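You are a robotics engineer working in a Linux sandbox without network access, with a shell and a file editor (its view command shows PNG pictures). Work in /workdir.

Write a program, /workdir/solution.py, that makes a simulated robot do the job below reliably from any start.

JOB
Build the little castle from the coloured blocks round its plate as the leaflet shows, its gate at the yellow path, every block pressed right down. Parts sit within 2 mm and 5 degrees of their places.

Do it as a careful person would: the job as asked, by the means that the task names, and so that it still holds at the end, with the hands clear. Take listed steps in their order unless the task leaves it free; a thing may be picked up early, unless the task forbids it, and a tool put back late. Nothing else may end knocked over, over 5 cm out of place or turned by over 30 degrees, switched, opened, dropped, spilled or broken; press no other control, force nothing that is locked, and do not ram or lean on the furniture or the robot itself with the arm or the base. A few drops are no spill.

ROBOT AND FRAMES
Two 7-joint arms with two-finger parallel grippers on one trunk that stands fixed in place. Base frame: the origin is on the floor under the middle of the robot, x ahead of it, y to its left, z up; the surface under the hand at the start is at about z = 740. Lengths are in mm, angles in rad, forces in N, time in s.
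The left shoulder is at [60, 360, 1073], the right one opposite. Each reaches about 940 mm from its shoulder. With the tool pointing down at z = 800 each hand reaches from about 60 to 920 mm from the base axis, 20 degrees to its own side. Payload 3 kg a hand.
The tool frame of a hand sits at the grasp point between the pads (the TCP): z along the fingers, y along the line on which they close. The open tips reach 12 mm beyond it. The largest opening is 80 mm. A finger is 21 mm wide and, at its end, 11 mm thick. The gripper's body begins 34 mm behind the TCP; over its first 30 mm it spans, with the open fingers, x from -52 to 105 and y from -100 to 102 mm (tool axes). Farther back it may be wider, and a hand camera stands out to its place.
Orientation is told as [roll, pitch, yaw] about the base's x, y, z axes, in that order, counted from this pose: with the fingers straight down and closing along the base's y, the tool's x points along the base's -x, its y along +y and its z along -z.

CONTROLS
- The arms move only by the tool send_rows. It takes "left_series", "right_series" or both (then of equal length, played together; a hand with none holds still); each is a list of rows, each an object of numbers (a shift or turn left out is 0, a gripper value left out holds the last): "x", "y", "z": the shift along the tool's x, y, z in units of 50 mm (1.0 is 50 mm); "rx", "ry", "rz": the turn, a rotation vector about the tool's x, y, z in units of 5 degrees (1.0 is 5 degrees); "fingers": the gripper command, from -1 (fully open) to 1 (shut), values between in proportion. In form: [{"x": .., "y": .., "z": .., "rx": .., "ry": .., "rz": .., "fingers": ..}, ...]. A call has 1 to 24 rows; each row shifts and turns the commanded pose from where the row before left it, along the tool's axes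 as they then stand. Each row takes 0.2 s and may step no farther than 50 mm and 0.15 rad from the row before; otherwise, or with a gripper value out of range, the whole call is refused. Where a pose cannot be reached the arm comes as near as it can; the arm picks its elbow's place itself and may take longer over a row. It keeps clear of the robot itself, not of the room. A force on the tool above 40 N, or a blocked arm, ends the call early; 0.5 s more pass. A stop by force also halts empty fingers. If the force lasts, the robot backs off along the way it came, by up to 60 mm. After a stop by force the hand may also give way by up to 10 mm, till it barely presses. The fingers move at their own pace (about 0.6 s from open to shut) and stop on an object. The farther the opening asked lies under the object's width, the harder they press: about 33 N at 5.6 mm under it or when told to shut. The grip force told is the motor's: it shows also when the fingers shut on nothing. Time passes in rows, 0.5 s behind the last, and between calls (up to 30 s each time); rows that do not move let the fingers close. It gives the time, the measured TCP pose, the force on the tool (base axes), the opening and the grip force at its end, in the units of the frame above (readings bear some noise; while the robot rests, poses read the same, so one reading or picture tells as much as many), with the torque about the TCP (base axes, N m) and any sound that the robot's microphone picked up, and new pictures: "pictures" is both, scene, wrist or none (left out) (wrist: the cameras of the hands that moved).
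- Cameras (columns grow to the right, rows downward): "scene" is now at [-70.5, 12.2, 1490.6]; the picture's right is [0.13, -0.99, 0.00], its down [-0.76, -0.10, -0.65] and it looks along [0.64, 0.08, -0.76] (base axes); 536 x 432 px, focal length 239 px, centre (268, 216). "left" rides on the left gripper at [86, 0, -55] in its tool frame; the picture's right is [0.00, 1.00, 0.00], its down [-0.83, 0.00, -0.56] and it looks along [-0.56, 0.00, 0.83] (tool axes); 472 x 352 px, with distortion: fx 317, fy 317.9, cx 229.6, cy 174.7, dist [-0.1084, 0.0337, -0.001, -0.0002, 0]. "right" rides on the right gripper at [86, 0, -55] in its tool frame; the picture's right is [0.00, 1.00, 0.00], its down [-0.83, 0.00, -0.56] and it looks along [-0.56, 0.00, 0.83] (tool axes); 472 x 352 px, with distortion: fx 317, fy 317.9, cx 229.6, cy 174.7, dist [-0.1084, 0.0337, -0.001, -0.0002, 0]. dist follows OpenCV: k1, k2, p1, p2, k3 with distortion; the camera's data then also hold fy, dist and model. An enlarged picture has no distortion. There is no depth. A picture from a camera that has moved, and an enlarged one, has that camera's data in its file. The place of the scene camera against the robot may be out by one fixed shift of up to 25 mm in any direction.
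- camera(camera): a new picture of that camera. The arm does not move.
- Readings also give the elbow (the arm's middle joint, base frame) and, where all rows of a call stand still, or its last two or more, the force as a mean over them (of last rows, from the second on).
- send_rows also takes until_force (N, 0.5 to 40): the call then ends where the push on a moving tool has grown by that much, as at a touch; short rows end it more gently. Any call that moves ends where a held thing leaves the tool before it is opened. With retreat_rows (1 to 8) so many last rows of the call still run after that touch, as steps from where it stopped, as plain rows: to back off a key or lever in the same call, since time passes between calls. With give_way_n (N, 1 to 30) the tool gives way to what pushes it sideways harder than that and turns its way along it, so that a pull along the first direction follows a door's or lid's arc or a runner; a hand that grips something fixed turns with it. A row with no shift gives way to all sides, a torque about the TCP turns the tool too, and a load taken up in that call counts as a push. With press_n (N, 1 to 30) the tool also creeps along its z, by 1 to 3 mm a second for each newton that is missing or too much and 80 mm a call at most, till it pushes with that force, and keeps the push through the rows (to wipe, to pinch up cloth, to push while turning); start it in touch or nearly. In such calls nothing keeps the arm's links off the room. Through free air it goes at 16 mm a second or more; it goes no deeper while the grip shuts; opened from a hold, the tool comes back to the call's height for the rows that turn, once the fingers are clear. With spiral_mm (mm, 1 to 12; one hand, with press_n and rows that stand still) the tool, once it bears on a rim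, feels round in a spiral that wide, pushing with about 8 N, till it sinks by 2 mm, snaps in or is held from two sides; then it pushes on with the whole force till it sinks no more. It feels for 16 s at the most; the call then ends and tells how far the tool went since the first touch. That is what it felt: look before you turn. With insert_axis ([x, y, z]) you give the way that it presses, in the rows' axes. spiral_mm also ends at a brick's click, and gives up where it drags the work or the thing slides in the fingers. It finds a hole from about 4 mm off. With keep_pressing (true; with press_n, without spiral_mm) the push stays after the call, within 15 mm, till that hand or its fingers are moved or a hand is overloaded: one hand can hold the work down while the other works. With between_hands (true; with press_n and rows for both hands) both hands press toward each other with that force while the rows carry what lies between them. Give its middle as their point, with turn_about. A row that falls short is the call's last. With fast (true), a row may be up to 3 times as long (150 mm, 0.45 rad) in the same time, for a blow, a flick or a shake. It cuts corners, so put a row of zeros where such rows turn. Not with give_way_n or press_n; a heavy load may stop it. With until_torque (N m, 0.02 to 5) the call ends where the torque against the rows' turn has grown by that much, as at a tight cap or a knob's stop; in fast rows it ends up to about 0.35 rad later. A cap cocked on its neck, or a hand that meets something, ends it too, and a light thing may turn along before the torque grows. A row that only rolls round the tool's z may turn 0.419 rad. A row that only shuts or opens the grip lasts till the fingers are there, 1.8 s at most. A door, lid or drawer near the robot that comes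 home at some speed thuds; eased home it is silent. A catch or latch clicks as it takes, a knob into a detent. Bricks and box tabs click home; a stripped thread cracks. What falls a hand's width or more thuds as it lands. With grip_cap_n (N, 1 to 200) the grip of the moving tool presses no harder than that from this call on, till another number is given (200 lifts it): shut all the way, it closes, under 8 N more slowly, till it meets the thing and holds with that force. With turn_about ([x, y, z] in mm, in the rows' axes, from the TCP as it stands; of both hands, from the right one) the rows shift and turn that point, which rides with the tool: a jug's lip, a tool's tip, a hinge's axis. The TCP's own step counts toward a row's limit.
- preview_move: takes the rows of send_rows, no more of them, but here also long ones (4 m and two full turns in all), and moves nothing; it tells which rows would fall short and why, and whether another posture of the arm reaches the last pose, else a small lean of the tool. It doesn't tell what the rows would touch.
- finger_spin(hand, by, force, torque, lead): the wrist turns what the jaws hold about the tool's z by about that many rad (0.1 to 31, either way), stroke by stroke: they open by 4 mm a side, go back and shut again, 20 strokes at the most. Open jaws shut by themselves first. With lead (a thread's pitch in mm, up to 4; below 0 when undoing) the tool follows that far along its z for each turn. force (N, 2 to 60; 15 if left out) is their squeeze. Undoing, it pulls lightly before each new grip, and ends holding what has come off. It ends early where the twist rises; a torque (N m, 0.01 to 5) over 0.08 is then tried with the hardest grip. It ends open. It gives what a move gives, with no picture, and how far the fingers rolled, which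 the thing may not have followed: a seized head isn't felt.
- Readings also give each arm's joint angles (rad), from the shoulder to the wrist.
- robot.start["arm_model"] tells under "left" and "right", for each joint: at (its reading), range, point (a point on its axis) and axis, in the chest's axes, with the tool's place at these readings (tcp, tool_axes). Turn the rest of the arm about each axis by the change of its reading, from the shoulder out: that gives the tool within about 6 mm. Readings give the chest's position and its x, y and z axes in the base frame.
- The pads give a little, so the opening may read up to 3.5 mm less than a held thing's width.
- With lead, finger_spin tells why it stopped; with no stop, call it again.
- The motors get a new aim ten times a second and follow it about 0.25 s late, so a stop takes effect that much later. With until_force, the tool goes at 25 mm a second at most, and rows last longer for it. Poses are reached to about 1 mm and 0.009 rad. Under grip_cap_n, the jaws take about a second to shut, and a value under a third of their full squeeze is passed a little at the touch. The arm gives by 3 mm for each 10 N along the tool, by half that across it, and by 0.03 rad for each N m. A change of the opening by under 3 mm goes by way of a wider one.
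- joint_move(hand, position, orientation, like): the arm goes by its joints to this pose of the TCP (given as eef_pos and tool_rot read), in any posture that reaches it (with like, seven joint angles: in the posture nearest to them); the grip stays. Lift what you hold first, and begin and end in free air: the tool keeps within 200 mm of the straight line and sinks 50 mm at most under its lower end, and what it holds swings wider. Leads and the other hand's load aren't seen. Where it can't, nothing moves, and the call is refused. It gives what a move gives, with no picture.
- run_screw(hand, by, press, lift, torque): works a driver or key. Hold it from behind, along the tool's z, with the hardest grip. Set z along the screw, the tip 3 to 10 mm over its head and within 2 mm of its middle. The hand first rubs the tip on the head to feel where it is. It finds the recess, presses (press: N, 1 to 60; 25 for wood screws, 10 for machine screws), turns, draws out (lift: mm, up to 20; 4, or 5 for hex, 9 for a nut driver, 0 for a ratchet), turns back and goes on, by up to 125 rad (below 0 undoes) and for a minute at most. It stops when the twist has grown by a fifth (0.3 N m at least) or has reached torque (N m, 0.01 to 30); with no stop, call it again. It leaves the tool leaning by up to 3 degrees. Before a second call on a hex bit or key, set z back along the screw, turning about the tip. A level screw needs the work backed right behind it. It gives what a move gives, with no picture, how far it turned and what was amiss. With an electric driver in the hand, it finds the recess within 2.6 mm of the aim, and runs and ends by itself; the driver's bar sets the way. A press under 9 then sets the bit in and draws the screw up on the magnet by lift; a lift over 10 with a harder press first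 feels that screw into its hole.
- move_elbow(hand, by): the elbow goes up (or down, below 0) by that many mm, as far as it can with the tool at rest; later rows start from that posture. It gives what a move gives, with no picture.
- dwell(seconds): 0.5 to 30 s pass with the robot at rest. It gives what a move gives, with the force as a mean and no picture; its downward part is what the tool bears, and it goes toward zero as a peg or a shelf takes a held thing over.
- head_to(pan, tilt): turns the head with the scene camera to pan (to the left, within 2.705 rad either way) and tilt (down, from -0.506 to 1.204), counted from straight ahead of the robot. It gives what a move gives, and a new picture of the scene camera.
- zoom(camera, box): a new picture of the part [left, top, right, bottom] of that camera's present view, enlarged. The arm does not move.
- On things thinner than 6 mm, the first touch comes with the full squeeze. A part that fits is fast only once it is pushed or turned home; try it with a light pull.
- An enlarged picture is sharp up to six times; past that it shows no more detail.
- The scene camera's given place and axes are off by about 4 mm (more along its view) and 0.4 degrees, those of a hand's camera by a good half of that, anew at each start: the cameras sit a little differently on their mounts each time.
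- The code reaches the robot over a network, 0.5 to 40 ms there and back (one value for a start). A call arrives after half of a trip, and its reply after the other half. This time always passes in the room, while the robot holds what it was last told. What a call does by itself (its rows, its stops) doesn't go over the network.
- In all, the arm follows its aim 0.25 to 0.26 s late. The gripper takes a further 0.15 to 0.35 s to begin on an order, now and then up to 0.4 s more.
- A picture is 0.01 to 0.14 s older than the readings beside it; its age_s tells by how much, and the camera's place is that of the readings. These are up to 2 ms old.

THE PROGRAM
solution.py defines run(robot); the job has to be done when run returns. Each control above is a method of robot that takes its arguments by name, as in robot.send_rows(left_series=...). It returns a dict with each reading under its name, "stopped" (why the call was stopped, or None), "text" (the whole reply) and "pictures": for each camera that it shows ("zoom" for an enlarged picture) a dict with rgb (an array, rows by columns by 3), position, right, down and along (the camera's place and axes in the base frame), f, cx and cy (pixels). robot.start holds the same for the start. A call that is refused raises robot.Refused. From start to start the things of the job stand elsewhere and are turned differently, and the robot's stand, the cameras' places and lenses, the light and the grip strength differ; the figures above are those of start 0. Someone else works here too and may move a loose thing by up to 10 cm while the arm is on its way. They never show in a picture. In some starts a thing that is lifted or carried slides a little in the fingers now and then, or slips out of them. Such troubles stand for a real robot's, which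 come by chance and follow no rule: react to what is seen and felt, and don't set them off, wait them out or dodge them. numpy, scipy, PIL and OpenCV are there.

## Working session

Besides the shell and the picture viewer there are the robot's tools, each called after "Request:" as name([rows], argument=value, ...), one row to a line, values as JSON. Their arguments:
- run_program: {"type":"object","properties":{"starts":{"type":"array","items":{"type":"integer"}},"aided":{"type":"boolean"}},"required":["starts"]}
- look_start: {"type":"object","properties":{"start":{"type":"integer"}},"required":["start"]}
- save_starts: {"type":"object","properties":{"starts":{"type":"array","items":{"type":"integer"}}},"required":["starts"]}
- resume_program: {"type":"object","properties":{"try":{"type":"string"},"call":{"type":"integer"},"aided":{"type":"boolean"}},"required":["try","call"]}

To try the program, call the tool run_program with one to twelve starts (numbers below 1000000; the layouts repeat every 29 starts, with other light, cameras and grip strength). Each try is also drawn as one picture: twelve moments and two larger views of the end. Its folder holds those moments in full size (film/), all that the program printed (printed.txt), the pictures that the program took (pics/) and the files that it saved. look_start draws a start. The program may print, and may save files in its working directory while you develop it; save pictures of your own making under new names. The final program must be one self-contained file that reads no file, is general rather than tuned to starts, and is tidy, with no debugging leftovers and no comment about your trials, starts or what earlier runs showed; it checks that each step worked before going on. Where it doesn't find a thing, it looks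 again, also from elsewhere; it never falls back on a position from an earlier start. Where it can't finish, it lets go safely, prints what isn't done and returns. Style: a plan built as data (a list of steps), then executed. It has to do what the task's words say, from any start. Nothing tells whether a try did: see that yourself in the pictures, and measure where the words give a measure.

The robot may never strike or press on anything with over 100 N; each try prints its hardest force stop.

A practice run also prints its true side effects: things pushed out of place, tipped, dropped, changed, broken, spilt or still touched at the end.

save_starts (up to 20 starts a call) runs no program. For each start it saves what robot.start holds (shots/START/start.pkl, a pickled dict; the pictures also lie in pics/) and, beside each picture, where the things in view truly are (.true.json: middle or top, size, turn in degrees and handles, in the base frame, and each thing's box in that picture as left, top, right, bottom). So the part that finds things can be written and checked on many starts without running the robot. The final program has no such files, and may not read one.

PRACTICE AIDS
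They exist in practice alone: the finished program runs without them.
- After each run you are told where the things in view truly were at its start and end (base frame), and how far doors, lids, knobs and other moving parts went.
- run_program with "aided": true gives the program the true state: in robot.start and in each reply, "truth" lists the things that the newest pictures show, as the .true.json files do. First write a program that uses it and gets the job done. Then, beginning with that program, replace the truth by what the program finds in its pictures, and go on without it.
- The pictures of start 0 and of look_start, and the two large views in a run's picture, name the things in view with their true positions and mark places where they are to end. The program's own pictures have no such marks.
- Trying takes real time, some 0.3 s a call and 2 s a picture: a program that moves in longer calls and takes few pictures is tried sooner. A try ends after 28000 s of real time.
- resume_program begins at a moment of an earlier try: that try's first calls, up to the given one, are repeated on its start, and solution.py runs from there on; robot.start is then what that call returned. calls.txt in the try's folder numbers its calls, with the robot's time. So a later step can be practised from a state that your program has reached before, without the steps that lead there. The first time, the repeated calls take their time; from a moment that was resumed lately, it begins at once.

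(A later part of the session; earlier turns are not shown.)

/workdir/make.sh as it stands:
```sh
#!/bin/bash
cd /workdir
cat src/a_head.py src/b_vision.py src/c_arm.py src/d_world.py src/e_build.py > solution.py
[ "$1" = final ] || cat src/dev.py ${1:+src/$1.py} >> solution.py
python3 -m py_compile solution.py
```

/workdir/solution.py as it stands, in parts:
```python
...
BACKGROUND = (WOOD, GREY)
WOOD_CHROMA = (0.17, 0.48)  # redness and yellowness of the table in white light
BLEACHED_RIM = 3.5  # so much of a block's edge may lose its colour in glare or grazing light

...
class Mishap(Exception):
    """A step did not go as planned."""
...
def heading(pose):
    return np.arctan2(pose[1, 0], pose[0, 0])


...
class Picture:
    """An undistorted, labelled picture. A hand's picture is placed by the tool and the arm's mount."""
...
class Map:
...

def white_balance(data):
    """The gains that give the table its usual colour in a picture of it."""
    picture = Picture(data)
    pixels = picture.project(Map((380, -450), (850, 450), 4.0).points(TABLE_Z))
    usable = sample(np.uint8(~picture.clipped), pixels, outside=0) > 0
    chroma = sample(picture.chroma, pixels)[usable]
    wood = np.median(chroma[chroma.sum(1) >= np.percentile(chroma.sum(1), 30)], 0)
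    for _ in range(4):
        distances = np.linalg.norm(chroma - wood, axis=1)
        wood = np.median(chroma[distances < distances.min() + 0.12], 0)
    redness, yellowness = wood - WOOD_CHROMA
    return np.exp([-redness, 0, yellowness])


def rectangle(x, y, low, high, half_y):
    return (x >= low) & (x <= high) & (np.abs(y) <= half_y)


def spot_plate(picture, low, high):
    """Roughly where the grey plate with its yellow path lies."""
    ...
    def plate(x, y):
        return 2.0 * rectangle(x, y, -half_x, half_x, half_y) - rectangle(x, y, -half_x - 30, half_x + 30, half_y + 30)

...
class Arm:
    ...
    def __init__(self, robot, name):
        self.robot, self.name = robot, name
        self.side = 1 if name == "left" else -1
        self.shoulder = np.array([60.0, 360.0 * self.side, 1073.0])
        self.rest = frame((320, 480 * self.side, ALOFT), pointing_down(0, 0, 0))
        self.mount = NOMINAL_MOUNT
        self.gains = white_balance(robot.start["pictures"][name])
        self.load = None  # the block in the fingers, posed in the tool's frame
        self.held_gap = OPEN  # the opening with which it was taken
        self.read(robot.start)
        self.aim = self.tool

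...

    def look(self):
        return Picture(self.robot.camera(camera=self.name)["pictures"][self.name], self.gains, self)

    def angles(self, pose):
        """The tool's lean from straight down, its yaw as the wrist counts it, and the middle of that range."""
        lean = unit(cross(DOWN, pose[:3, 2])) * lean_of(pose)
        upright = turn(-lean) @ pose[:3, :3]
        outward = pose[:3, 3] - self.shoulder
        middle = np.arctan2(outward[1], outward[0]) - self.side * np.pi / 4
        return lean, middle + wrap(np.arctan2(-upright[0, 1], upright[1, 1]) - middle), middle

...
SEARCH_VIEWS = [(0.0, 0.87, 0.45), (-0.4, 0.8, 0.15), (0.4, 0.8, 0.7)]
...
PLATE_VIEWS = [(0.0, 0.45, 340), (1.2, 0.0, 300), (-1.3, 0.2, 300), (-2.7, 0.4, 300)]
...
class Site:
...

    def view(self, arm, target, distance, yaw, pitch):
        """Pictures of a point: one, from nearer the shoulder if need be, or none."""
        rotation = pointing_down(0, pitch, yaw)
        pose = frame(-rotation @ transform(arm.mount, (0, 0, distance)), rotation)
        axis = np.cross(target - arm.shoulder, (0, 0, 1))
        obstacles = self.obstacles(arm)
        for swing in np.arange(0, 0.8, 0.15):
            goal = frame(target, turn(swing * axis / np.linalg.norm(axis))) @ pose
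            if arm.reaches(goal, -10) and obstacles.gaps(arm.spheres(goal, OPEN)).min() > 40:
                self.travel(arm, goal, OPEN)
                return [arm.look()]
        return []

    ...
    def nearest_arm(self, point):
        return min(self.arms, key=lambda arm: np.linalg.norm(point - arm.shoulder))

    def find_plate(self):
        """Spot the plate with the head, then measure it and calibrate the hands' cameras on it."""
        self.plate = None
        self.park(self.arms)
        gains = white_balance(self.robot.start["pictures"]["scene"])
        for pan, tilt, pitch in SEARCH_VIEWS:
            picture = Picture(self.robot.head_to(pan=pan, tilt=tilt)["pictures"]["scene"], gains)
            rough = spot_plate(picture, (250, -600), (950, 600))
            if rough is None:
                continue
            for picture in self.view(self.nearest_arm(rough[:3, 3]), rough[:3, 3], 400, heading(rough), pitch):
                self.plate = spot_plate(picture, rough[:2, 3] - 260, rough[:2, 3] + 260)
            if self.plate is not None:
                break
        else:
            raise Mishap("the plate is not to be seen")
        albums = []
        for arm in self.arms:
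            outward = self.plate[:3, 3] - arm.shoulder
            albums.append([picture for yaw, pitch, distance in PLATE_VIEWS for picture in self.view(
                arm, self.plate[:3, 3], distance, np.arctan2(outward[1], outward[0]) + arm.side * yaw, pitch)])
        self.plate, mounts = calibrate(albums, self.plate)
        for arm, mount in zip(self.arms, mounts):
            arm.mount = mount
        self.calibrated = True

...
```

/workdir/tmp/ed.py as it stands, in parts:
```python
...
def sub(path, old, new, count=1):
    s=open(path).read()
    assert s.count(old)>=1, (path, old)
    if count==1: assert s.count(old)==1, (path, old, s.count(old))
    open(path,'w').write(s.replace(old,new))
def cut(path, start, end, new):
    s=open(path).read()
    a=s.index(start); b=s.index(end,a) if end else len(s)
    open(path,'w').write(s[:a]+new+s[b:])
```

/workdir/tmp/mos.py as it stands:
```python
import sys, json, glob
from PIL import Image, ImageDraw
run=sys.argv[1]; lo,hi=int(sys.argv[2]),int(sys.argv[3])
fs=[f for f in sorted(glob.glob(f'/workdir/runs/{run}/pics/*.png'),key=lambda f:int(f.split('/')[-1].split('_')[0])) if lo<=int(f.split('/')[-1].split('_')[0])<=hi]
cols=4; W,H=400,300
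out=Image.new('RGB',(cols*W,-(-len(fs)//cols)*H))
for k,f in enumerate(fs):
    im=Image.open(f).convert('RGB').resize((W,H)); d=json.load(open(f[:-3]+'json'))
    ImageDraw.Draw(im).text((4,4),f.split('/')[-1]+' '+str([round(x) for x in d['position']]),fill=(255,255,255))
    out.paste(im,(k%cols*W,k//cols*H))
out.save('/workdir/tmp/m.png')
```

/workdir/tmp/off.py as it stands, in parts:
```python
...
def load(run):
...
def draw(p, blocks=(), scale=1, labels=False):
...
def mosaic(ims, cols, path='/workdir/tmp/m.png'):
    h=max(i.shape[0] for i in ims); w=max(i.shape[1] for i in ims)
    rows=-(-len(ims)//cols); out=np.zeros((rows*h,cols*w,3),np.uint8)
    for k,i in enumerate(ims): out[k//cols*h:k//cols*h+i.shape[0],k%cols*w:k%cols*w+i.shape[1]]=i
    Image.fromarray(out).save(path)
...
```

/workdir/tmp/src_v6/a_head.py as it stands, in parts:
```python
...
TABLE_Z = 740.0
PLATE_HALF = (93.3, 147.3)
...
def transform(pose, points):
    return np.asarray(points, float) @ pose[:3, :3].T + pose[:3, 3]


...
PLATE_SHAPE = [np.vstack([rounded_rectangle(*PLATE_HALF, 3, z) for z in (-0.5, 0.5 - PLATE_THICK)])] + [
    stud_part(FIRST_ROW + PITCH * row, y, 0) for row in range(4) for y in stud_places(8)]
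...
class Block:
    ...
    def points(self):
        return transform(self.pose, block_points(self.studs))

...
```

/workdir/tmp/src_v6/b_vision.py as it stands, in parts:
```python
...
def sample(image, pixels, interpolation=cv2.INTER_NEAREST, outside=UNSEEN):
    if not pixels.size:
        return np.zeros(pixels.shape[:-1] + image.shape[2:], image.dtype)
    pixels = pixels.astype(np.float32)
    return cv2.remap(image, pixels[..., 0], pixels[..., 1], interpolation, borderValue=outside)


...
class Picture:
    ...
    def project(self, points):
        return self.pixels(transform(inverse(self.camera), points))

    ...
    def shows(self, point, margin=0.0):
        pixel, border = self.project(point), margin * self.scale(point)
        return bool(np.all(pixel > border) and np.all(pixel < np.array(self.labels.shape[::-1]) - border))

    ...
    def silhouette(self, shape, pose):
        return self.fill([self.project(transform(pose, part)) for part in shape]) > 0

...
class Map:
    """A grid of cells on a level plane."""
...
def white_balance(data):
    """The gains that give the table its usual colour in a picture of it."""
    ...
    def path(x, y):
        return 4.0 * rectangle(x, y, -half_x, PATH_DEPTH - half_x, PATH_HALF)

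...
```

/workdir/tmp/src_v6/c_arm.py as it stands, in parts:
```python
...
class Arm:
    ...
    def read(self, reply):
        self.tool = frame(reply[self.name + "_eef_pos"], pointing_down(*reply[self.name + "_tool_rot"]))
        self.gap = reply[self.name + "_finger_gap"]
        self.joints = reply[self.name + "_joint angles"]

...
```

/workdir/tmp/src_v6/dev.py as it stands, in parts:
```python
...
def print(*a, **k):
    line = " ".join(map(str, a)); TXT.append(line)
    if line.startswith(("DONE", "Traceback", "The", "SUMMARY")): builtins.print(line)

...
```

View /workdir/tmp/m.png

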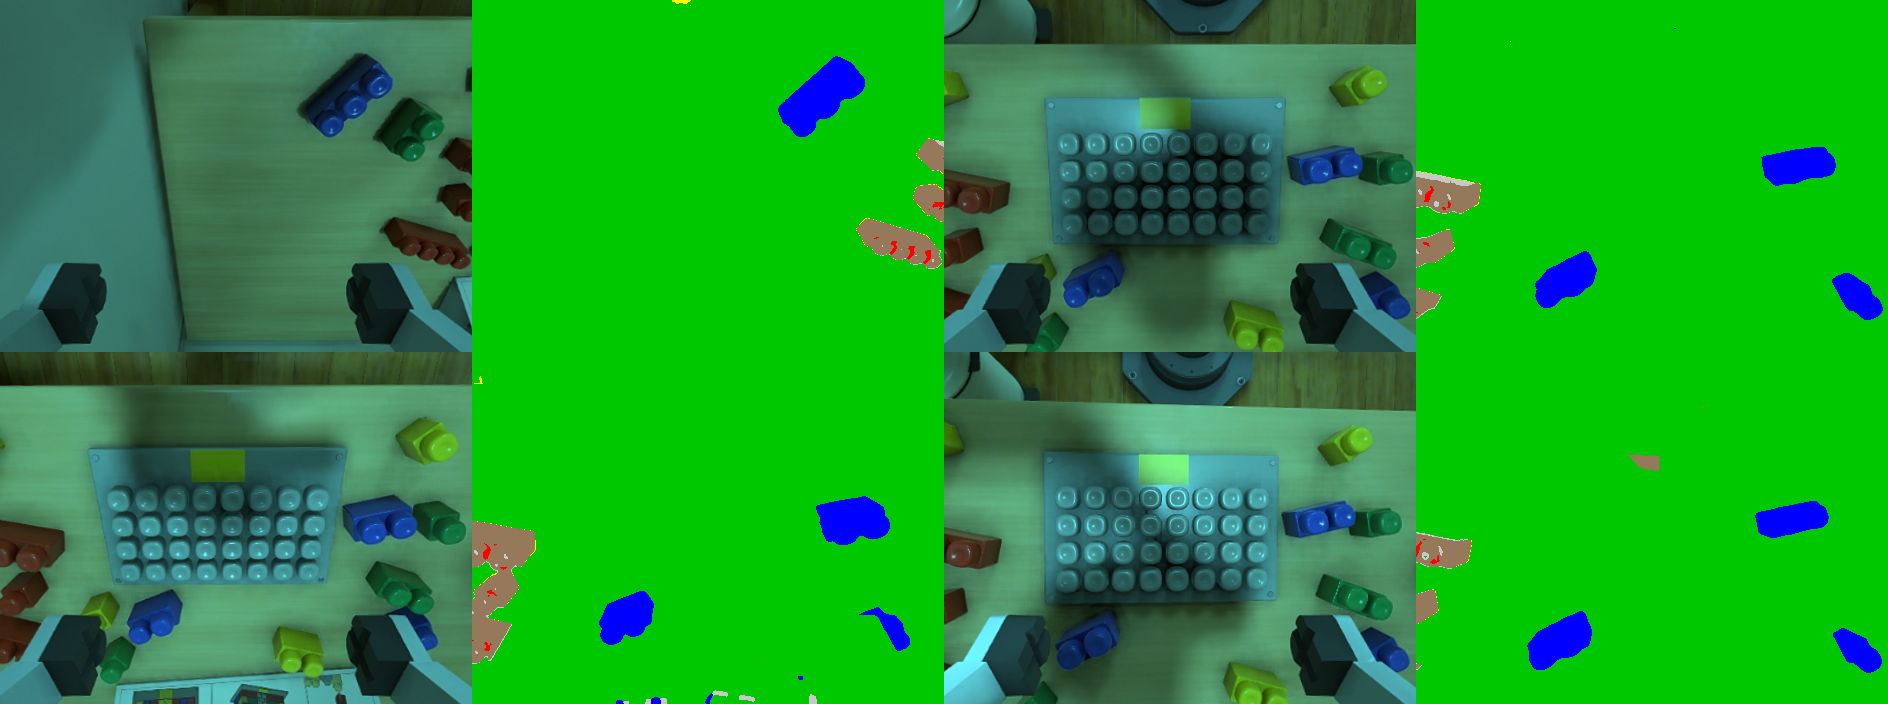

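```bash
cd /workdir; cat > tmp/wb2.py <<'E'
import sys; sys.path.insert(0,'/workdir/tmp')
from off import *
np.set_printoptions(precision=2,suppress=True,linewidth=200)
def ld(f):
    d=json.load(open(f[:-3]+'json')); d['rgb']=np.array(Image.open(f).convert('RGB')); return d
def lg(f):
    try: return np.log(white_balance(ld(f)))[[0,2]]
    except Exception as e: return np.array([np.nan]*2)
R={}; seen=set()
for d in sorted(glob.glob('/workdir/runs/0[123]*_start*'),reverse=True):
    s=d.split('start')[1]
    fs=sorted(glob.glob(d+'/pics/*.png'),key=lambda f:int(f.split('/')[-1].split('_')[0]))
    if s in seen or len(fs)<22 or int(d.split('/')[-1][:3])<17: continue
    seen.add(s)
    for h in('left','right','scene'):
        mine=[f for f in fs[:21] if f.endswith(h+'.png')]
        if len(mine)<2: continue
        v=np.array([lg(f) for f in mine])
        R[s,h]=v
pickle.dump(R,open('tmp/wb2.pkl','wb'))
for h in('left','right'):
    D=np.array([[v[0]-np.median(v[-4:],0),v[1]-np.median(v[-4:],0),v[2]-np.median(v[-4:],0)] for (s,hh),v in R.items() if hh==h and len(v)>5])
    print(h,len(D)); 
    for k,n in enumerate(('start','first','second')): print('  ',n,'median',np.median(D[:,k],0),'sd',D[:,k].std(0),'max',np.abs(D[:,k]).max(0))
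D=np.array([v[0]-v[1] for (s,hh),v in R.items() if hh=='scene']); print('scene',np.median(D,0),D.std(0),np.abs(D).max(0))
A=np.array([np.median(v[-4:],0) for (s,h),v in R.items() if h!='scene']); print(A.min(0),A.max(0))
E
time python3 tmp/wb2.py
```

```text
left 63
   start median [-0.    0.02] sd [0.01 0.01] max [0.02 0.03]
   first median [0.   0.01] sd [0.03 0.05] max [0.22 0.36]
   second median [0.   0.01] sd [0.03 0.05] max [0.24 0.39]
right 64
   start median [-0.01  0.03] sd [0.1  0.02] max [0.77 0.15]
   first median [-0.    0.02] sd [0.   0.01] max [0.01 0.03]
   second median [-0.    0.01] sd [0.   0.01] max [0.01 0.03]
scene [-0.  0.] [0. 0.] [0.01 0.01]
[-0.09 -0.16] [0.16 0.08]
real	0m39.444s
user	0m33.760s
sys	0m7.582s
```

```bash
cd /workdir; cat > tmp/wb3.py <<'E'
import pickle, numpy as np
np.set_printoptions(precision=2,suppress=True,linewidth=200)
R=pickle.load(open('tmp/wb2.pkl','rb'))
for k,v in R.items():
    if np.abs(v-np.median(v,0)).max()>0.06: print(k,'\n',v.T)
E
python3 tmp/wb3.py
```

```text
('20', 'right') 
 [[-0.72  0.05  0.05  0.05  0.05  0.05  0.05  0.05  0.05  0.05]
 [ 0.07 -0.08 -0.08 -0.08 -0.08 -0.08 -0.08 -0.09 -0.07 -0.08]]
('646', 'right') 
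 [[-0.05 -0.05 -0.05 -0.05 -0.04 -0.04 -0.06 -0.05 -0.05 -0.05 -0.04 -0.04 -0.11]
 [ 0.04  0.03  0.03  0.03  0.03  0.02  0.04  0.03  0.03  0.02 -0.01 -0.01  0.08]]
('336', 'left') 
 [[-0.08  0.14  0.16  0.14  0.14 -0.08 -0.08 -0.08 -0.08]
 [ 0.08 -0.3  -0.33 -0.3  -0.32  0.05  0.06  0.07  0.06]]
('380', 'right') 
 [[-0.07 -0.07 -0.07 -0.07 -0.06 -0.06 -0.08 -0.07 -0.07 -0.07 -0.06 -0.06 -0.09]
 [ 0.12  0.11  0.11  0.12  0.11  0.11  0.12  0.11  0.11  0.09  0.07  0.07  0.18]]
```

```bash
cd /workdir; ls -d runs/*start336; python3 tmp/mos.py 032_start336 0 40
```

```text
runs/030_start336
runs/032_start336
```

View /workdir/tmp/m.png

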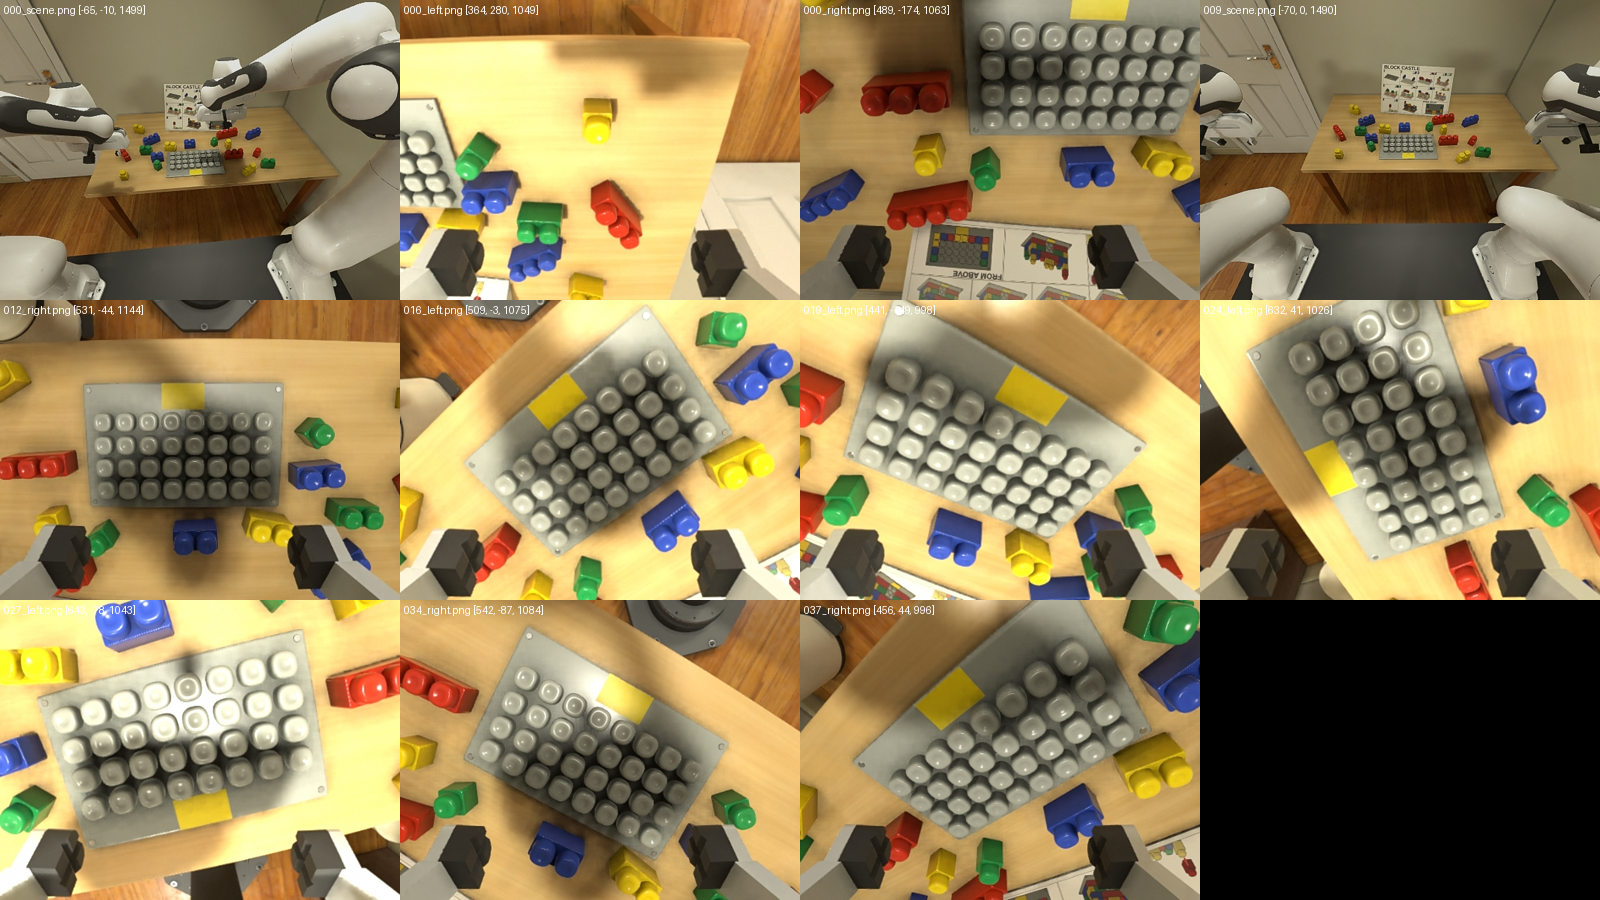

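```bash
cd /workdir; cat tmp/ed.py; cat > tmp/e1.py <<'E'
import sys; sys.path.insert(0,'/workdir/tmp')
from ed import *
sub(B,'''    wood = np.median(chroma[chroma.sum(1) >= np.percentile(chroma.sum(1), 30)], 0)
    for _ in range(4):
        distances = np.linalg.norm(chroma - wood, axis=1)
        wood = np.median(chroma[distances < distances.min() + 0.12], 0)
''','''    wood = WOOD_CHROMA
    for reach in (0.26, 0.2, 0.12, 0.12, 0.12):
        distances = np.linalg.norm(chroma - wood, axis=1)
        wood = np.median(chroma[distances < distances.min() + reach], 0)
''')
sub(C,'''        self.gains = white_balance(robot.start["pictures"][name])
''','''        self.gains = None  # of its camera's colours, set by the next picture
''')
sub(C,'''        return Picture(self.robot.camera(camera=self.name)["pictures"][self.name], self.gains, self)
''','''        data = self.robot.camera(camera=self.name)["pictures"][self.name]
        if self.gains is None:
            self.gains = white_balance(data)
        return Picture(data, self.gains, self)
''')
sub(D,'''        gains = white_balance(self.robot.start["pictures"]["scene"])
        for pan, tilt, pitch in SEARCH_VIEWS:
            picture = Picture(self.robot.head_to(pan=pan, tilt=tilt)["pictures"]["scene"], gains)
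            rough = spot_plate(picture, (250, -600), (950, 600))
''','''        for pan, tilt, pitch in SEARCH_VIEWS:
            for arm in self.arms:
                arm.gains = None
            data = self.robot.head_to(pan=pan, tilt=tilt)["pictures"]["scene"]
            rough = spot_plate(Picture(data, white_balance(data)), (250, -600), (950, 600))
''')
E
python3 tmp/e1.py; ./make.sh final; cp tmp/wb2.pkl tmp/wb2_old.pkl; python3 tmp/wb2.py; python3 tmp/wb3.py
cat > tmp/wb4.py <<'E'
import sys; sys.path.insert(0,'/workdir/tmp')
from off import *
import importlib.util
sp=importlib.util.spec_from_file_location('old','/workdir/runs/034_start640/solution.py'); O=importlib.util.module_from_spec(sp); sp.loader.exec_module(O)
np.set_printoptions(precision=2,suppress=True,linewidth=200)
G=[]
for f in sorted(glob.glob('shots/*/start.pkl')):
    s=pickle.load(open(f,'rb'))
    for h,d in s['pictures'].items():
        a,b=np.log(O.white_balance(d))[[0,2]],np.log(white_balance(d))[[0,2]]
        G.append(b)
        if np.abs(a-b).max()>0.02: print(f,h,a,b)
G=np.array(G); print(len(G),G.min(0),G.max(0),G.std(0), np.linalg.norm(G,axis=1).max())
E
python3 tmp/wb4.py
```

```text
A,B,C,D,E=['/workdir/src/%s.py'%n for n in('a_head','b_vision','c_arm','d_world','e_build')]
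DEV='/workdir/src/dev.py'
def sub(path, old, new, count=1):
    s=open(path).read()
    assert s.count(old)>=1, (path, old)
    if count==1: assert s.count(old)==1, (path, old, s.count(old))
    open(path,'w').write(s.replace(old,new))
def cut(path, start, end, new):
    s=open(path).read()
    a=s.index(start); b=s.index(end,a) if end else len(s)
    open(path,'w').write(s[:a]+new+s[b:])
left 63
   start median [-0.    0.02] sd [0.01 0.01] max [0.02 0.03]
   first median [0.   0.01] sd [0.01 0.01] max [0.03 0.04]
   second median [0.   0.01] sd [0.01 0.01] max [0.03 0.04]
right 64
   start median [-0.01  0.03] sd [0.   0.01] max [0.02 0.05]
   first median [-0.    0.02] sd [0.   0.01] max [0.01 0.04]
   second median [-0.    0.01] sd [0.   0.01] max [0.01 0.04]
scene [-0.  0.] [0. 0.] [0.01 0.01]
[-0.09 -0.16] [0.16 0.07]
('646', 'right') 
 [[-0.05 -0.05 -0.05 -0.05 -0.04 -0.04 -0.06 -0.05 -0.05 -0.05 -0.04 -0.04 -0.11]
 [ 0.04  0.03  0.03  0.03  0.03  0.02  0.04  0.03  0.03  0.02 -0.01 -0.01  0.08]]
('380', 'right') 
 [[-0.07 -0.07 -0.07 -0.07 -0.06 -0.06 -0.08 -0.07 -0.07 -0.07 -0.06 -0.06  0.09]
 [ 0.12  0.11  0.11  0.12  0.11  0.11  0.12  0.11  0.11  0.09  0.07  0.07 -0.22]]
540 [-0.22 -0.14] [0.16 0.14] [0.03 0.04] 0.26136904657722604
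```

```bash
cd /workdir; cat > tmp/wb5.py <<'E'
import sys; sys.path.insert(0,'/workdir/tmp')
from off import *
np.set_printoptions(precision=2,suppress=True,linewidth=200)
G=[]
for f in sorted(glob.glob('shots/*/start.pkl')):
    s=pickle.load(open(f,'rb'))
    for h,d in s['pictures'].items():
        b=np.log(white_balance(d))[[0,2]]
        G.append((np.linalg.norm(b),f,h,b,d))
G.sort(key=lambda g:-g[0])
for g in G[:8]: print(g[1:4])
mosaic([x for g in G[:8] for x in (g[4]['rgb'][:352,:472], draw(Picture(g[4],white_balance(g[4])))[:352,:472])],4)
E
python3 tmp/wb5.py
```

```text
('shots/106/start.pkl', 'scene', array([-0.22,  0.14]))
('shots/304/start.pkl', 'right', array([ 0.16, -0.09]))
('shots/333/start.pkl', 'right', array([ 0.08, -0.14]))
('shots/333/start.pkl', 'left', array([ 0.07, -0.12]))
('shots/380/start.pkl', 'right', array([-0.07,  0.12]))
('shots/417/start.pkl', 'right', array([ 0.07, -0.11]))
('shots/380/start.pkl', 'scene', array([-0.07,  0.11]))
('shots/391/start.pkl', 'scene', array([-0.1 ,  0.07]))
```

View /workdir/tmp/m.png

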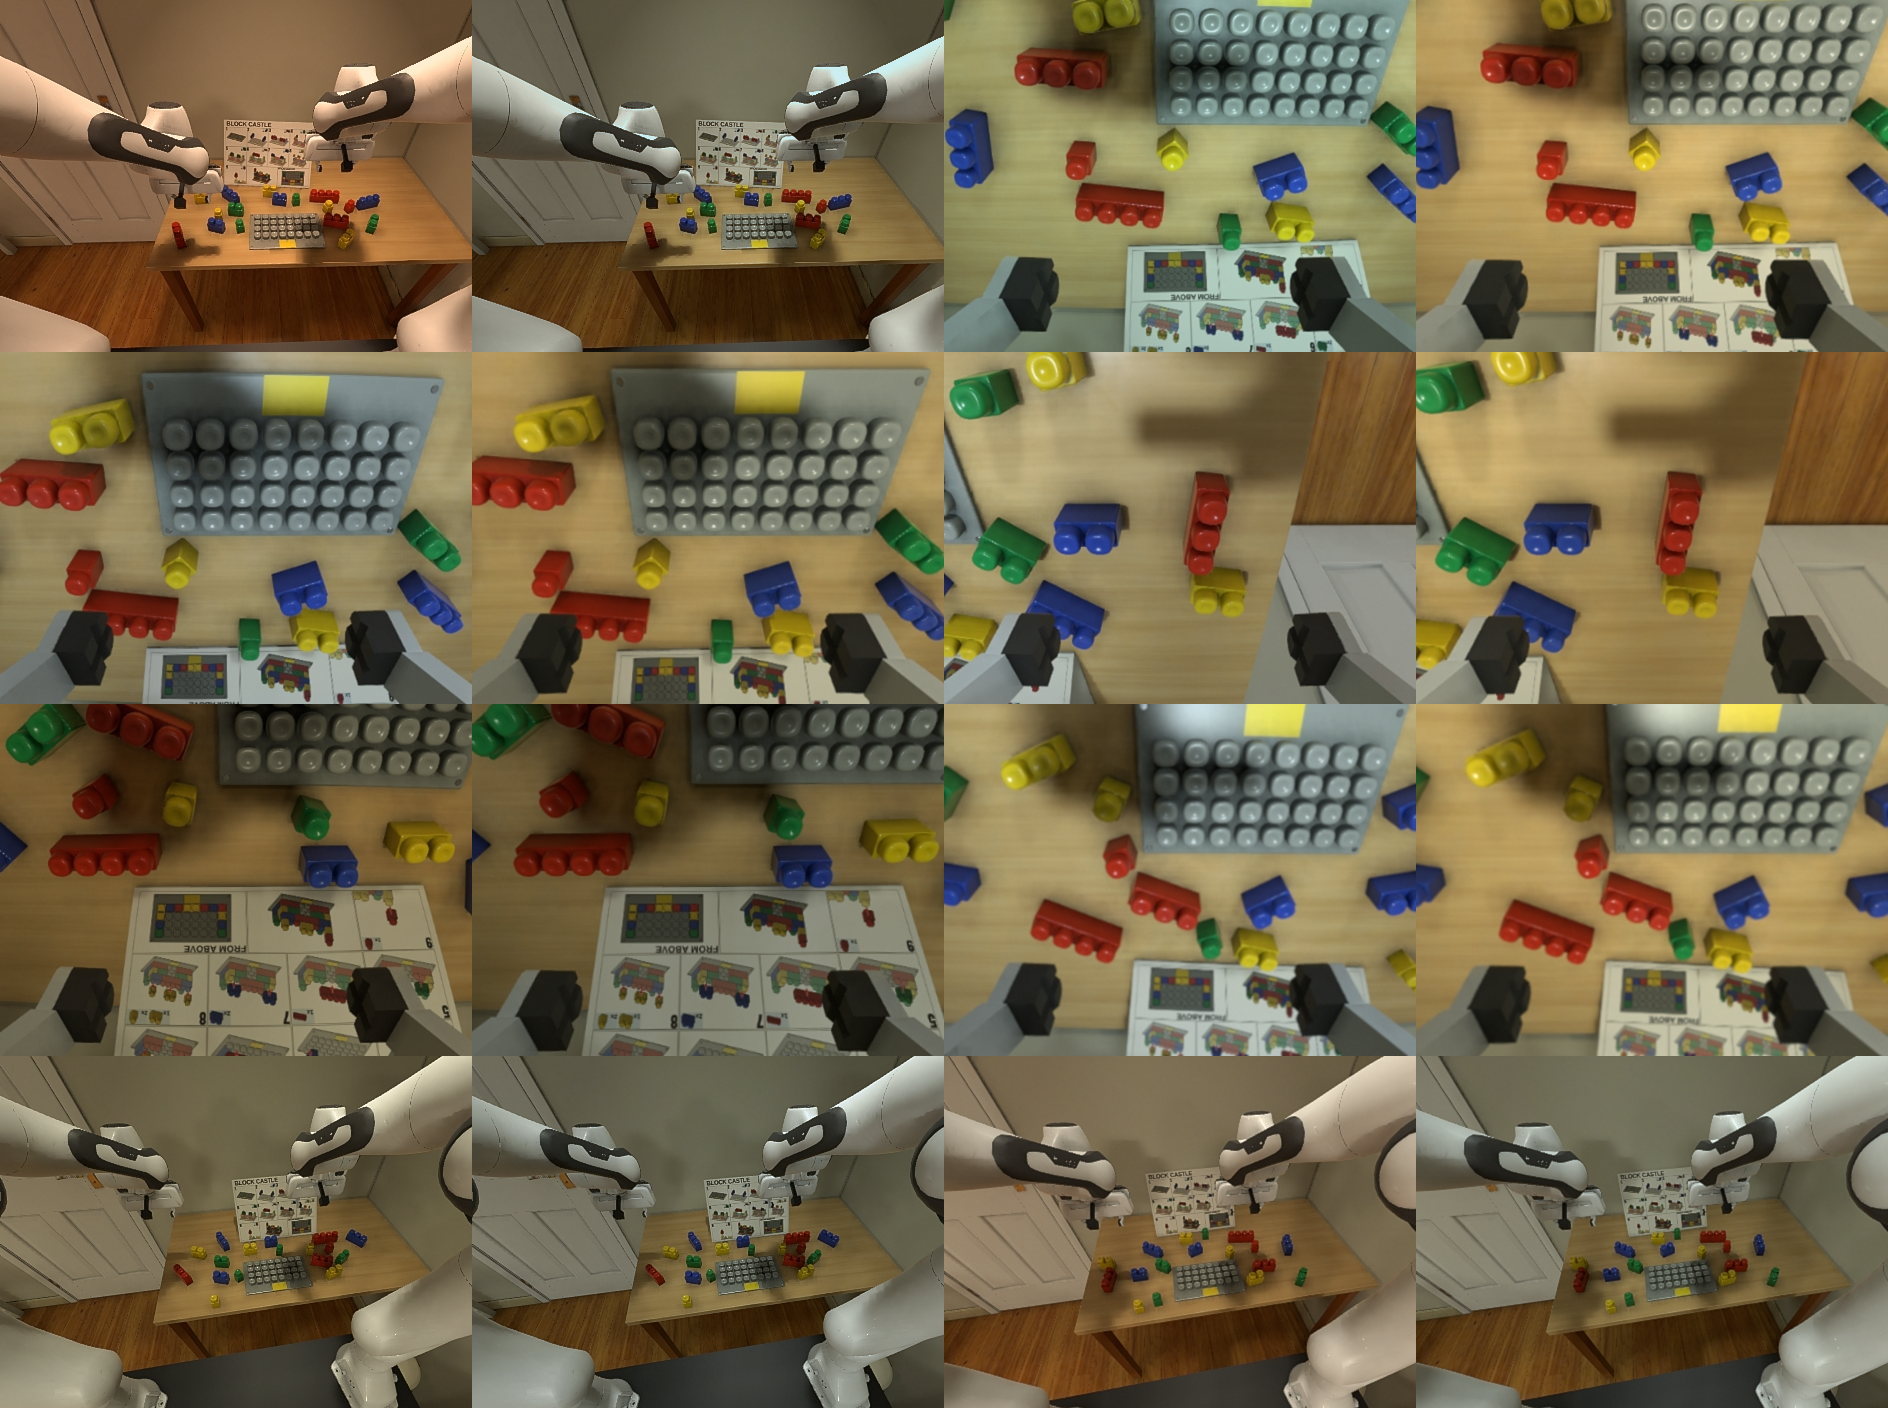

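```bash
cd /workdir; cat > tmp/wb6.py <<'E'
import sys; sys.path.insert(0,'/workdir/tmp')
from off import *
np.set_printoptions(precision=2,suppress=True,linewidth=200)
def ld(f):
    d=json.load(open(f[:-3]+'json')); d['rgb']=np.array(Image.open(f).convert('RGB')); return d
data=[]; seen=set()
for d in sorted(glob.glob('/workdir/runs/0[123]*_start*'),reverse=True):
    s=d.split('start')[1]
    fs=sorted(glob.glob(d+'/pics/*.png'),key=lambda f:int(f.split('/')[-1].split('_')[0]))
    if s in seen or len(fs)<22 or int(d.split('/')[-1][:3])<17: continue
    seen.add(s)
    for h in('left','right'):
        mine=[f for f in fs[:21] if f.endswith(h+'.png')]
        if len(mine)>1:
            x=ld(mine[1]); data.append((s,h,x,white_balance(x)))
for cast in [(0.22,-0.14),(0.3,-0.2),(-0.2,0.15),(-0.28,0.22),(0.2,0.2),(-0.2,-0.2),(0,-0.25),(0,0.25)]:
  for bright in (1,1.25):
    bad=[]
    for s,h,x,g in data:
        c=np.exp([cast[0],0,cast[1]])
        y=dict(x,rgb=(x['rgb']*g*c*bright).clip(0,255).astype(np.uint8))
        e=np.log(white_balance(y)*c)[[0,2]]
        if np.abs(e).max()>0.09: bad.append(s+h[0])
    print(cast,bright,len(bad),'of',len(data),bad[:8])
E
time python3 tmp/wb6.py
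```

```text
(0.22, -0.14) 1 108 of 127 ['28l', '27l', '27r', '26l', '26r', '25l', '25r', '24l']
(0.22, -0.14) 1.25 126 of 127 ['28l', '28r', '27l', '27r', '26r', '25l', '25r', '24l']
(0.3, -0.2) 1 127 of 127 ['28l', '28r', '27l', '27r', '26l', '26r', '25l', '25r']
(0.3, -0.2) 1.25 127 of 127 ['28l', '28r', '27l', '27r', '26l', '26r', '25l', '25r']
(-0.2, 0.15) 1 1 of 127 ['336l']
(-0.2, 0.15) 1.25 1 of 127 ['336l']
(-0.28, 0.22) 1 7 of 127 ['650r', '648r', '621r', '590r', '447l', '336l', '99r']
(-0.28, 0.22) 1.25 8 of 127 ['650r', '648r', '621r', '447l', '336l', '336r', '99r', '97r']
(0.2, 0.2) 1 0 of 127 []
(0.2, 0.2) 1.25 7 of 127 ['21l', '643l', '622l', '591l', '591r', '479l', '479r']
(-0.2, -0.2) 1 1 of 127 ['336l']
(-0.2, -0.2) 1.25 2 of 127 ['479r', '336l']
(0, -0.25) 1 57 of 127 ['27r', '26r', '25r', '24l', '23l', '22l', '21l', '646l']
(0, -0.25) 1.25 83 of 127 ['27l', '27r', '26r', '25r', '24l', '24r', '23l', '22l']
(0, 0.25) 1 1 of 127 ['336l']
(0, 0.25) 1.25 0 of 127 []
real	0m45.965s
user	0m46.900s
sys	0m3.201s
```

```bash
cd /workdir; cat > tmp/wb7.py <<'E'
import sys; sys.path.insert(0,'/workdir/tmp')
from off import *
np.set_printoptions(precision=3,suppress=True,linewidth=200)
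def ld(f):
    d=json.load(open(f[:-3]+'json')); d['rgb']=np.array(Image.open(f).convert('RGB')); return d
R=pickle.load(open('tmp/wb2.pkl','rb'))
data=[]; seen=set()
for d in sorted(glob.glob('/workdir/runs/0[123]*_start*'),reverse=True):
    s=d.split('start')[1]
    fs=sorted(glob.glob(d+'/pics/*.png'),key=lambda f:int(f.split('/')[-1].split('_')[0]))
    if s in seen or len(fs)<22 or int(d.split('/')[-1][:3])<17: continue
    seen.add(s)
    sc=ld([f for f in fs if f.endswith('scene.png')][1]); rough=spot_plate(Picture(sc,white_balance(sc)),(250,-600),(950,600))
    if rough is None: print('no rough',s); continue
    for h in('left','right'):
        mine=[f for f in fs[:21] if f.endswith(h+'.png')]
        if len(mine)>1:
            x=ld(mine[1]); v=R[s,h]; ref=np.median(v[-4:],0)
            data.append((s,h,x,np.exp([ref[0],0,ref[1]]),rough,np.exp([v[0,0],0,v[0,1]])))
pickle.dump(data,open('tmp/wb7.pkl','wb'))
for k in (3,5):
    Q=[]
    for t in data:
        s,h,x,_,rough,_=t
        p=Picture(x,t[k]); m=p.silhouette(PLATE_SHAPE[:1],rough)&~p.clipped
        Q.append(np.median(p.chroma[m],0))
    Q=np.array(Q); print(np.median(Q,0),Q.std(0),Q.min(0),Q.max(0))
E
time python3 tmp/wb7.py
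```

```text
[-0.014  0.175] [0.011 0.014] [-0.048  0.125] [0.011 0.221]
[-0.02   0.155] [0.011 0.013] [-0.05  0.11] [0.006 0.201]
real	3m3.771s
user	3m3.015s
sys	0m1.340s
```

```bash
cd /workdir; cat > tmp/wb8.py <<'E'
import sys; sys.path.insert(0,'/workdir/tmp')
from off import *
np.set_printoptions(precision=3,suppress=True,linewidth=200)
def ld(f):
    d=json.load(open(f[:-3]+'json')); d['rgb']=np.array(Image.open(f).convert('RGB')); return d
data=pickle.load(open('tmp/wb7.pkl','rb'))
dirs={}
for d in sorted(glob.glob('/workdir/runs/0[123]*_start*')):
    if len(glob.glob(d+'/pics/*.png'))>=22 and int(d.split('/')[-1][:3])>=17: dirs[d.split('start')[1]]=d
def est(x,g,pts,shift):
    p=Picture(x,g); px=p.project(pts); ok=sample(np.uint8(~p.clipped),px,outside=0)>0
    c=sample(p.chroma,px)[ok]; w=np.median(c,0)
    for _ in range(shift):
        dd=np.linalg.norm(c-w,axis=1); w=np.median(c[dd<dd.min()+0.12],0)
    return w
Q={}
for s,h,x,g,rough,g0 in data:
    if s=='20': continue
    fs=sorted(glob.glob(dirs[s]+'/pics/*.png'),key=lambda f:int(f.split('/')[-1].split('_')[0]))
    hand=[f for f in fs[3:] if not f.endswith('scene.png')][:9]
    mine=[f for f in hand[1:] if f.endswith(h+'.png')]
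    if len(mine)!=4: print(s,h,len(mine)); continue
    full=transform(rough,Map(-np.array(PLATE_HALF),PLATE_HALF,4.0).points(0)); sq=Map(rough[:2,3]-80,rough[:2,3]+80,4.0).points(749)
    for k,f in enumerate(mine):
        y=ld(f)
        for n,pts in(('full',full),('sq',sq)):
            for sh in (0,4): Q.setdefault((k,n,sh),[]).append(est(y,g0,pts,sh))
for k,v in Q.items(): v=np.array(v); print(k,np.median(v,0),v.std(0),v.min(0),v.max(0))
# scene
D=[]
for s,d in dirs.items():
    for f in sorted(glob.glob(d+'/pics/*scene.png'))[1:4]:
        x=ld(f); g=white_balance(x); D.append(est(x,g,Map((380,-450),(850,450),4.0).points(TABLE_Z),4)-WOOD_CHROMA)
D=np.array(D); print('scene',len(D),np.abs(D).max(0))
E
time python3 tmp/wb8.py
```

```text
numpy/_core/fromnumeric.py:3860: RuntimeWarning: Mean of empty slice.
  return _methods._mean(a, axis=axis, dtype=dtype,
numpy/_core/_methods.py:136: RuntimeWarning: invalid value encountered in divide
  ret = um.true_divide(
Traceback (most recent call last):
  File "/workdir/tmp/wb8.py", line 27, in <module>
    for sh in (0,4): Q.setdefault((k,n,sh),[]).append(est(y,g0,pts,sh))
                                                      ~~~^^^^^^^^^^^^^
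  File "/workdir/tmp/wb8.py", line 14, in est
    dd=np.linalg.norm(c-w,axis=1); w=np.median(c[dd<dd.min()+0.12],0)
                                                    ~~~~~~^^
ValueError: zero-size array to reduction operation minimum which has no identity

real	0m8.233s
user	0m7.169s
sys	0m2.119s
```

```bash
cd /workdir; python3 - <<'E'
s=open('tmp/wb8.py').read()
s=s.replace("        y=ld(f)\n","        y=ld(f)\n        if not Picture(y).shows(rough[:3,3],60): print('not a plate view',f); continue\n")
open('tmp/wb8.py','w').write(s)
E
time python3 tmp/wb8.py
```

```text
not a plate view /workdir/runs/035_start646/pics/044_left.png
not a plate view /workdir/runs/034_start645/pics/044_left.png
not a plate view /workdir/runs/034_start643/pics/045_left.png
not a plate view /workdir/runs/034_start641/pics/045_left.png
not a plate view /workdir/runs/033_start617/pics/044_left.png
not a plate view /workdir/runs/033_start614/pics/045_left.png
not a plate view /workdir/runs/033_start612/pics/045_left.png
not a plate view /workdir/runs/032_start587/pics/048_left.png
not a plate view /workdir/runs/030_start500/pics/046_left.png
not a plate view /workdir/runs/030_start414/pics/046_left.png
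not a plate view /workdir/runs/030_start380/pics/046_left.png
not a plate view /workdir/runs/030_start295/pics/046_left.png
not a plate view /workdir/runs/021_start94/pics/046_left.png
(0, 'full', 0) [-0.019  0.156] [0.011 0.013] [-0.05  0.11] [0.007 0.203]
(0, 'full', 4) [-0.025  0.144] [0.01  0.012] [-0.052  0.106] [-0.002  0.185]
(0, 'sq', 0) [-0.016  0.164] [0.011 0.014] [-0.044  0.119] [0.011 0.216]
(0, 'sq', 4) [-0.019  0.159] [0.011 0.015] [-0.046  0.117] [0.009 0.213]
(1, 'full', 0) [-0.032  0.133] [0.01  0.011] [-0.069  0.078] [-0.002  0.17 ]
(1, 'full', 4) [-0.035  0.128] [0.01 0.01] [-0.07   0.076] [-0.009  0.157]
(1, 'sq', 0) [-0.033  0.131] [0.011 0.014] [-0.07   0.079] [0.004 0.18 ]
(1, 'sq', 4) [-0.034  0.129] [0.01  0.012] [-0.071  0.077] [0.001 0.171]
(2, 'full', 0) [-0.021  0.156] [0.011 0.012] [-0.057  0.101] [-0.     0.192]
(2, 'full', 4) [-0.026  0.143] [0.011 0.011] [-0.059  0.098] [-0.008  0.178]
(2, 'sq', 0) [-0.017  0.166] [0.013 0.015] [-0.05   0.112] [0.012 0.219]
(2, 'sq', 4) [-0.02   0.161] [0.012 0.015] [-0.053  0.11 ] [0.008 0.208]
(3, 'full', 0) [-0.024  0.145] [0.01  0.012] [-0.055  0.1  ] [-0.005  0.188]
(3, 'full', 4) [-0.029  0.133] [0.01  0.008] [-0.058  0.094] [-0.01   0.159]
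(3, 'sq', 0) [-0.023  0.148] [0.011 0.013] [-0.049  0.107] [0.003 0.198]
(3, 'sq', 4) [-0.026  0.137] [0.011 0.013] [-0.052  0.103] [-0.001  0.189]
scene 66 [0.005 0.008]
real	0m43.987s
user	0m37.608s
sys	0m11.389s
```

```bash
cd /workdir; cat > tmp/e2.py <<'E'
import sys; sys.path.insert(0,'/workdir/tmp')
from ed import *
sub(A,'''WOOD_CHROMA = (0.17, 0.48)  # redness and yellowness of the table in white light
''','''WOOD_CHROMA, PLATE_CHROMA = (0.17, 0.48), (-0.025, 0.145)  # redness and yellowness in white light
''')
cut(B,'def white_balance(','def rectangle(','''def white_balance(data, low, high, usual):
    """The gains that give its usual chroma to the colour that prevails on a part of the table."""
    picture = Picture(data)
    pixels = picture.project(Map(low, high, 4.0).points(TABLE_Z))
    usable = sample(np.uint8(~picture.clipped), pixels, outside=0) > 0
    chroma = sample(picture.chroma, pixels)[usable]
    prevailing = np.median(chroma, 0)
    for _ in range(4):
        distances = np.linalg.norm(chroma - prevailing, axis=1)
        prevailing = np.median(chroma[distances < distances.min() + 0.12], 0)
    redness, yellowness = prevailing - usual
    return np.exp([-redness, 0, yellowness])


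''')
sub(C,'''        self.gains = None  # of its camera's colours, set by the next picture
''','''        self.gains = np.ones(3)  # of its camera's colours
''')
cut(C,'    def look(self):','    def angles(','''    def look(self, plate=None):
        """A picture. Given the plate's middle, the camera's colours are first set by its grey."""
        data = self.robot.camera(camera=self.name)["pictures"][self.name]
        if plate is not None:
            self.gains = white_balance(data, plate[:2] - 80, plate[:2] + 80, PLATE_CHROMA)
        return Picture(data, self.gains, self)

''')
sub(D,'def view(self, arm, target, distance, yaw, pitch):','def view(self, arm, target, distance, yaw, pitch, on_plate=False):')
sub(D,'return [arm.look()]','return [arm.look(target if on_plate else None)]')
cut(D,'        for pan, tilt, pitch in SEARCH_VIEWS:','        self.plate, mounts = calibrate','''        for pan, tilt, pitch in SEARCH_VIEWS:
            data = self.robot.head_to(pan=pan, tilt=tilt)["pictures"]["scene"]
            gains = white_balance(data, (380, -450), (850, 450), WOOD_CHROMA)
            rough = spot_plate(Picture(data, gains), (250, -600), (950, 600))
            if rough is None:
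                continue
            middle = rough[:3, 3]
            for picture in self.view(self.nearest_arm(middle), middle, 400, heading(rough), pitch, on_plate=True):
                self.plate = spot_plate(picture, middle[:2] - 260, middle[:2] + 260)
            if self.plate is not None:
                break
        else:
            raise Mishap("the plate is not to be seen")
        albums, middle = [], self.plate[:3, 3]
        for arm in self.arms:
            outward = np.arctan2(*(middle - arm.shoulder)[1::-1])
            albums.append([picture for yaw, pitch, distance in PLATE_VIEWS for picture in self.view(
                arm, middle, distance, outward + arm.side * yaw, pitch, on_plate=True)])
''')
E
python3 tmp/e2.py; ./make.sh final; awk 'length>120' solution.py | wc -l; grep -n "robot.start" solution.py
cat > tmp/wb9.py <<'E'
import sys; sys.path.insert(0,'/workdir/tmp')
from off import *
np.set_printoptions(precision=3,suppress=True,linewidth=200)
data=pickle.load(open('tmp/wb7.pkl','rb'))
for cast in [(0,0),(0.22,-0.14),(0.3,-0.2),(-0.28,0.22),(0.2,0.2),(-0.2,-0.2),(0,-0.25),(0,0.25)]:
  for bright in (1,1.25):
    E=[]
    for s,h,x,g,rough,g0 in data:
        c=np.exp([cast[0],0,cast[1]])
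        y=dict(x,rgb=(x['rgb']*g*c*bright).clip(0,255).astype(np.uint8))
        E.append(np.log(white_balance(y,rough[:2,3]-80,rough[:2,3]+80,PLATE_CHROMA)*c)[[0,2]])
    print(cast,bright,np.median(E,0),np.abs(E).max(0))
# the scene camera, all saved starts and casts
import importlib.util
sp=importlib.util.spec_from_file_location('old','/workdir/runs/034_start640/solution.py'); O=importlib.util.module_from_spec(sp); sp.loader.exec_module(O)
D=[]
for f in sorted(glob.glob('shots/*/start.pkl')):
    d=pickle.load(open(f,'rb'))['pictures']['scene']
    D.append(np.log(O.white_balance(d)/white_balance(d,(380,-450),(850,450),WOOD_CHROMA)))
print(len(D),np.abs(D).max(0))
E
python3 tmp/wb9.py
```

```text
0
890:        self.read(robot.start)
1043:        ranges = np.array(self.robot.start["arm_model"][self.name]["range"])
(0, 0) 1 [-0.005  0.045] [0.033 0.099]
(0, 0) 1.25 [-0.011  0.043] [0.04  0.092]
(0.22, -0.14) 1 [0.005 0.036] [0.037 0.087]
(0.22, -0.14) 1.25 [-0.002  0.035] [0.029 0.087]
(0.3, -0.2) 1 [0.009 0.031] [0.041 0.082]
(0.3, -0.2) 1.25 [-0.     0.032] [0.032 0.084]
(-0.28, 0.22) 1 [-0.023  0.057] [0.054 0.116]
(-0.28, 0.22) 1.25 [-0.027  0.051] [0.055 0.103]
(0.2, 0.2) 1 [0.004 0.056] [0.035 0.112]
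(0.2, 0.2) 1.25 [-0.003  0.052] [0.03  0.107]
(-0.2, -0.2) 1 [-0.017  0.031] [0.046 0.08 ]
(-0.2, -0.2) 1.25 [-0.022  0.03 ] [0.051 0.081]
(0, -0.25) 1 [-0.005  0.026] [0.033 0.076]
(0, -0.25) 1.25 [-0.011  0.026] [0.041 0.074]
(0, 0.25) 1 [-0.005  0.059] [0.032 0.118]
(0, 0.25) 1.25 [-0.011  0.053] [0.04  0.108]
180 [0. 0. 0.]
```

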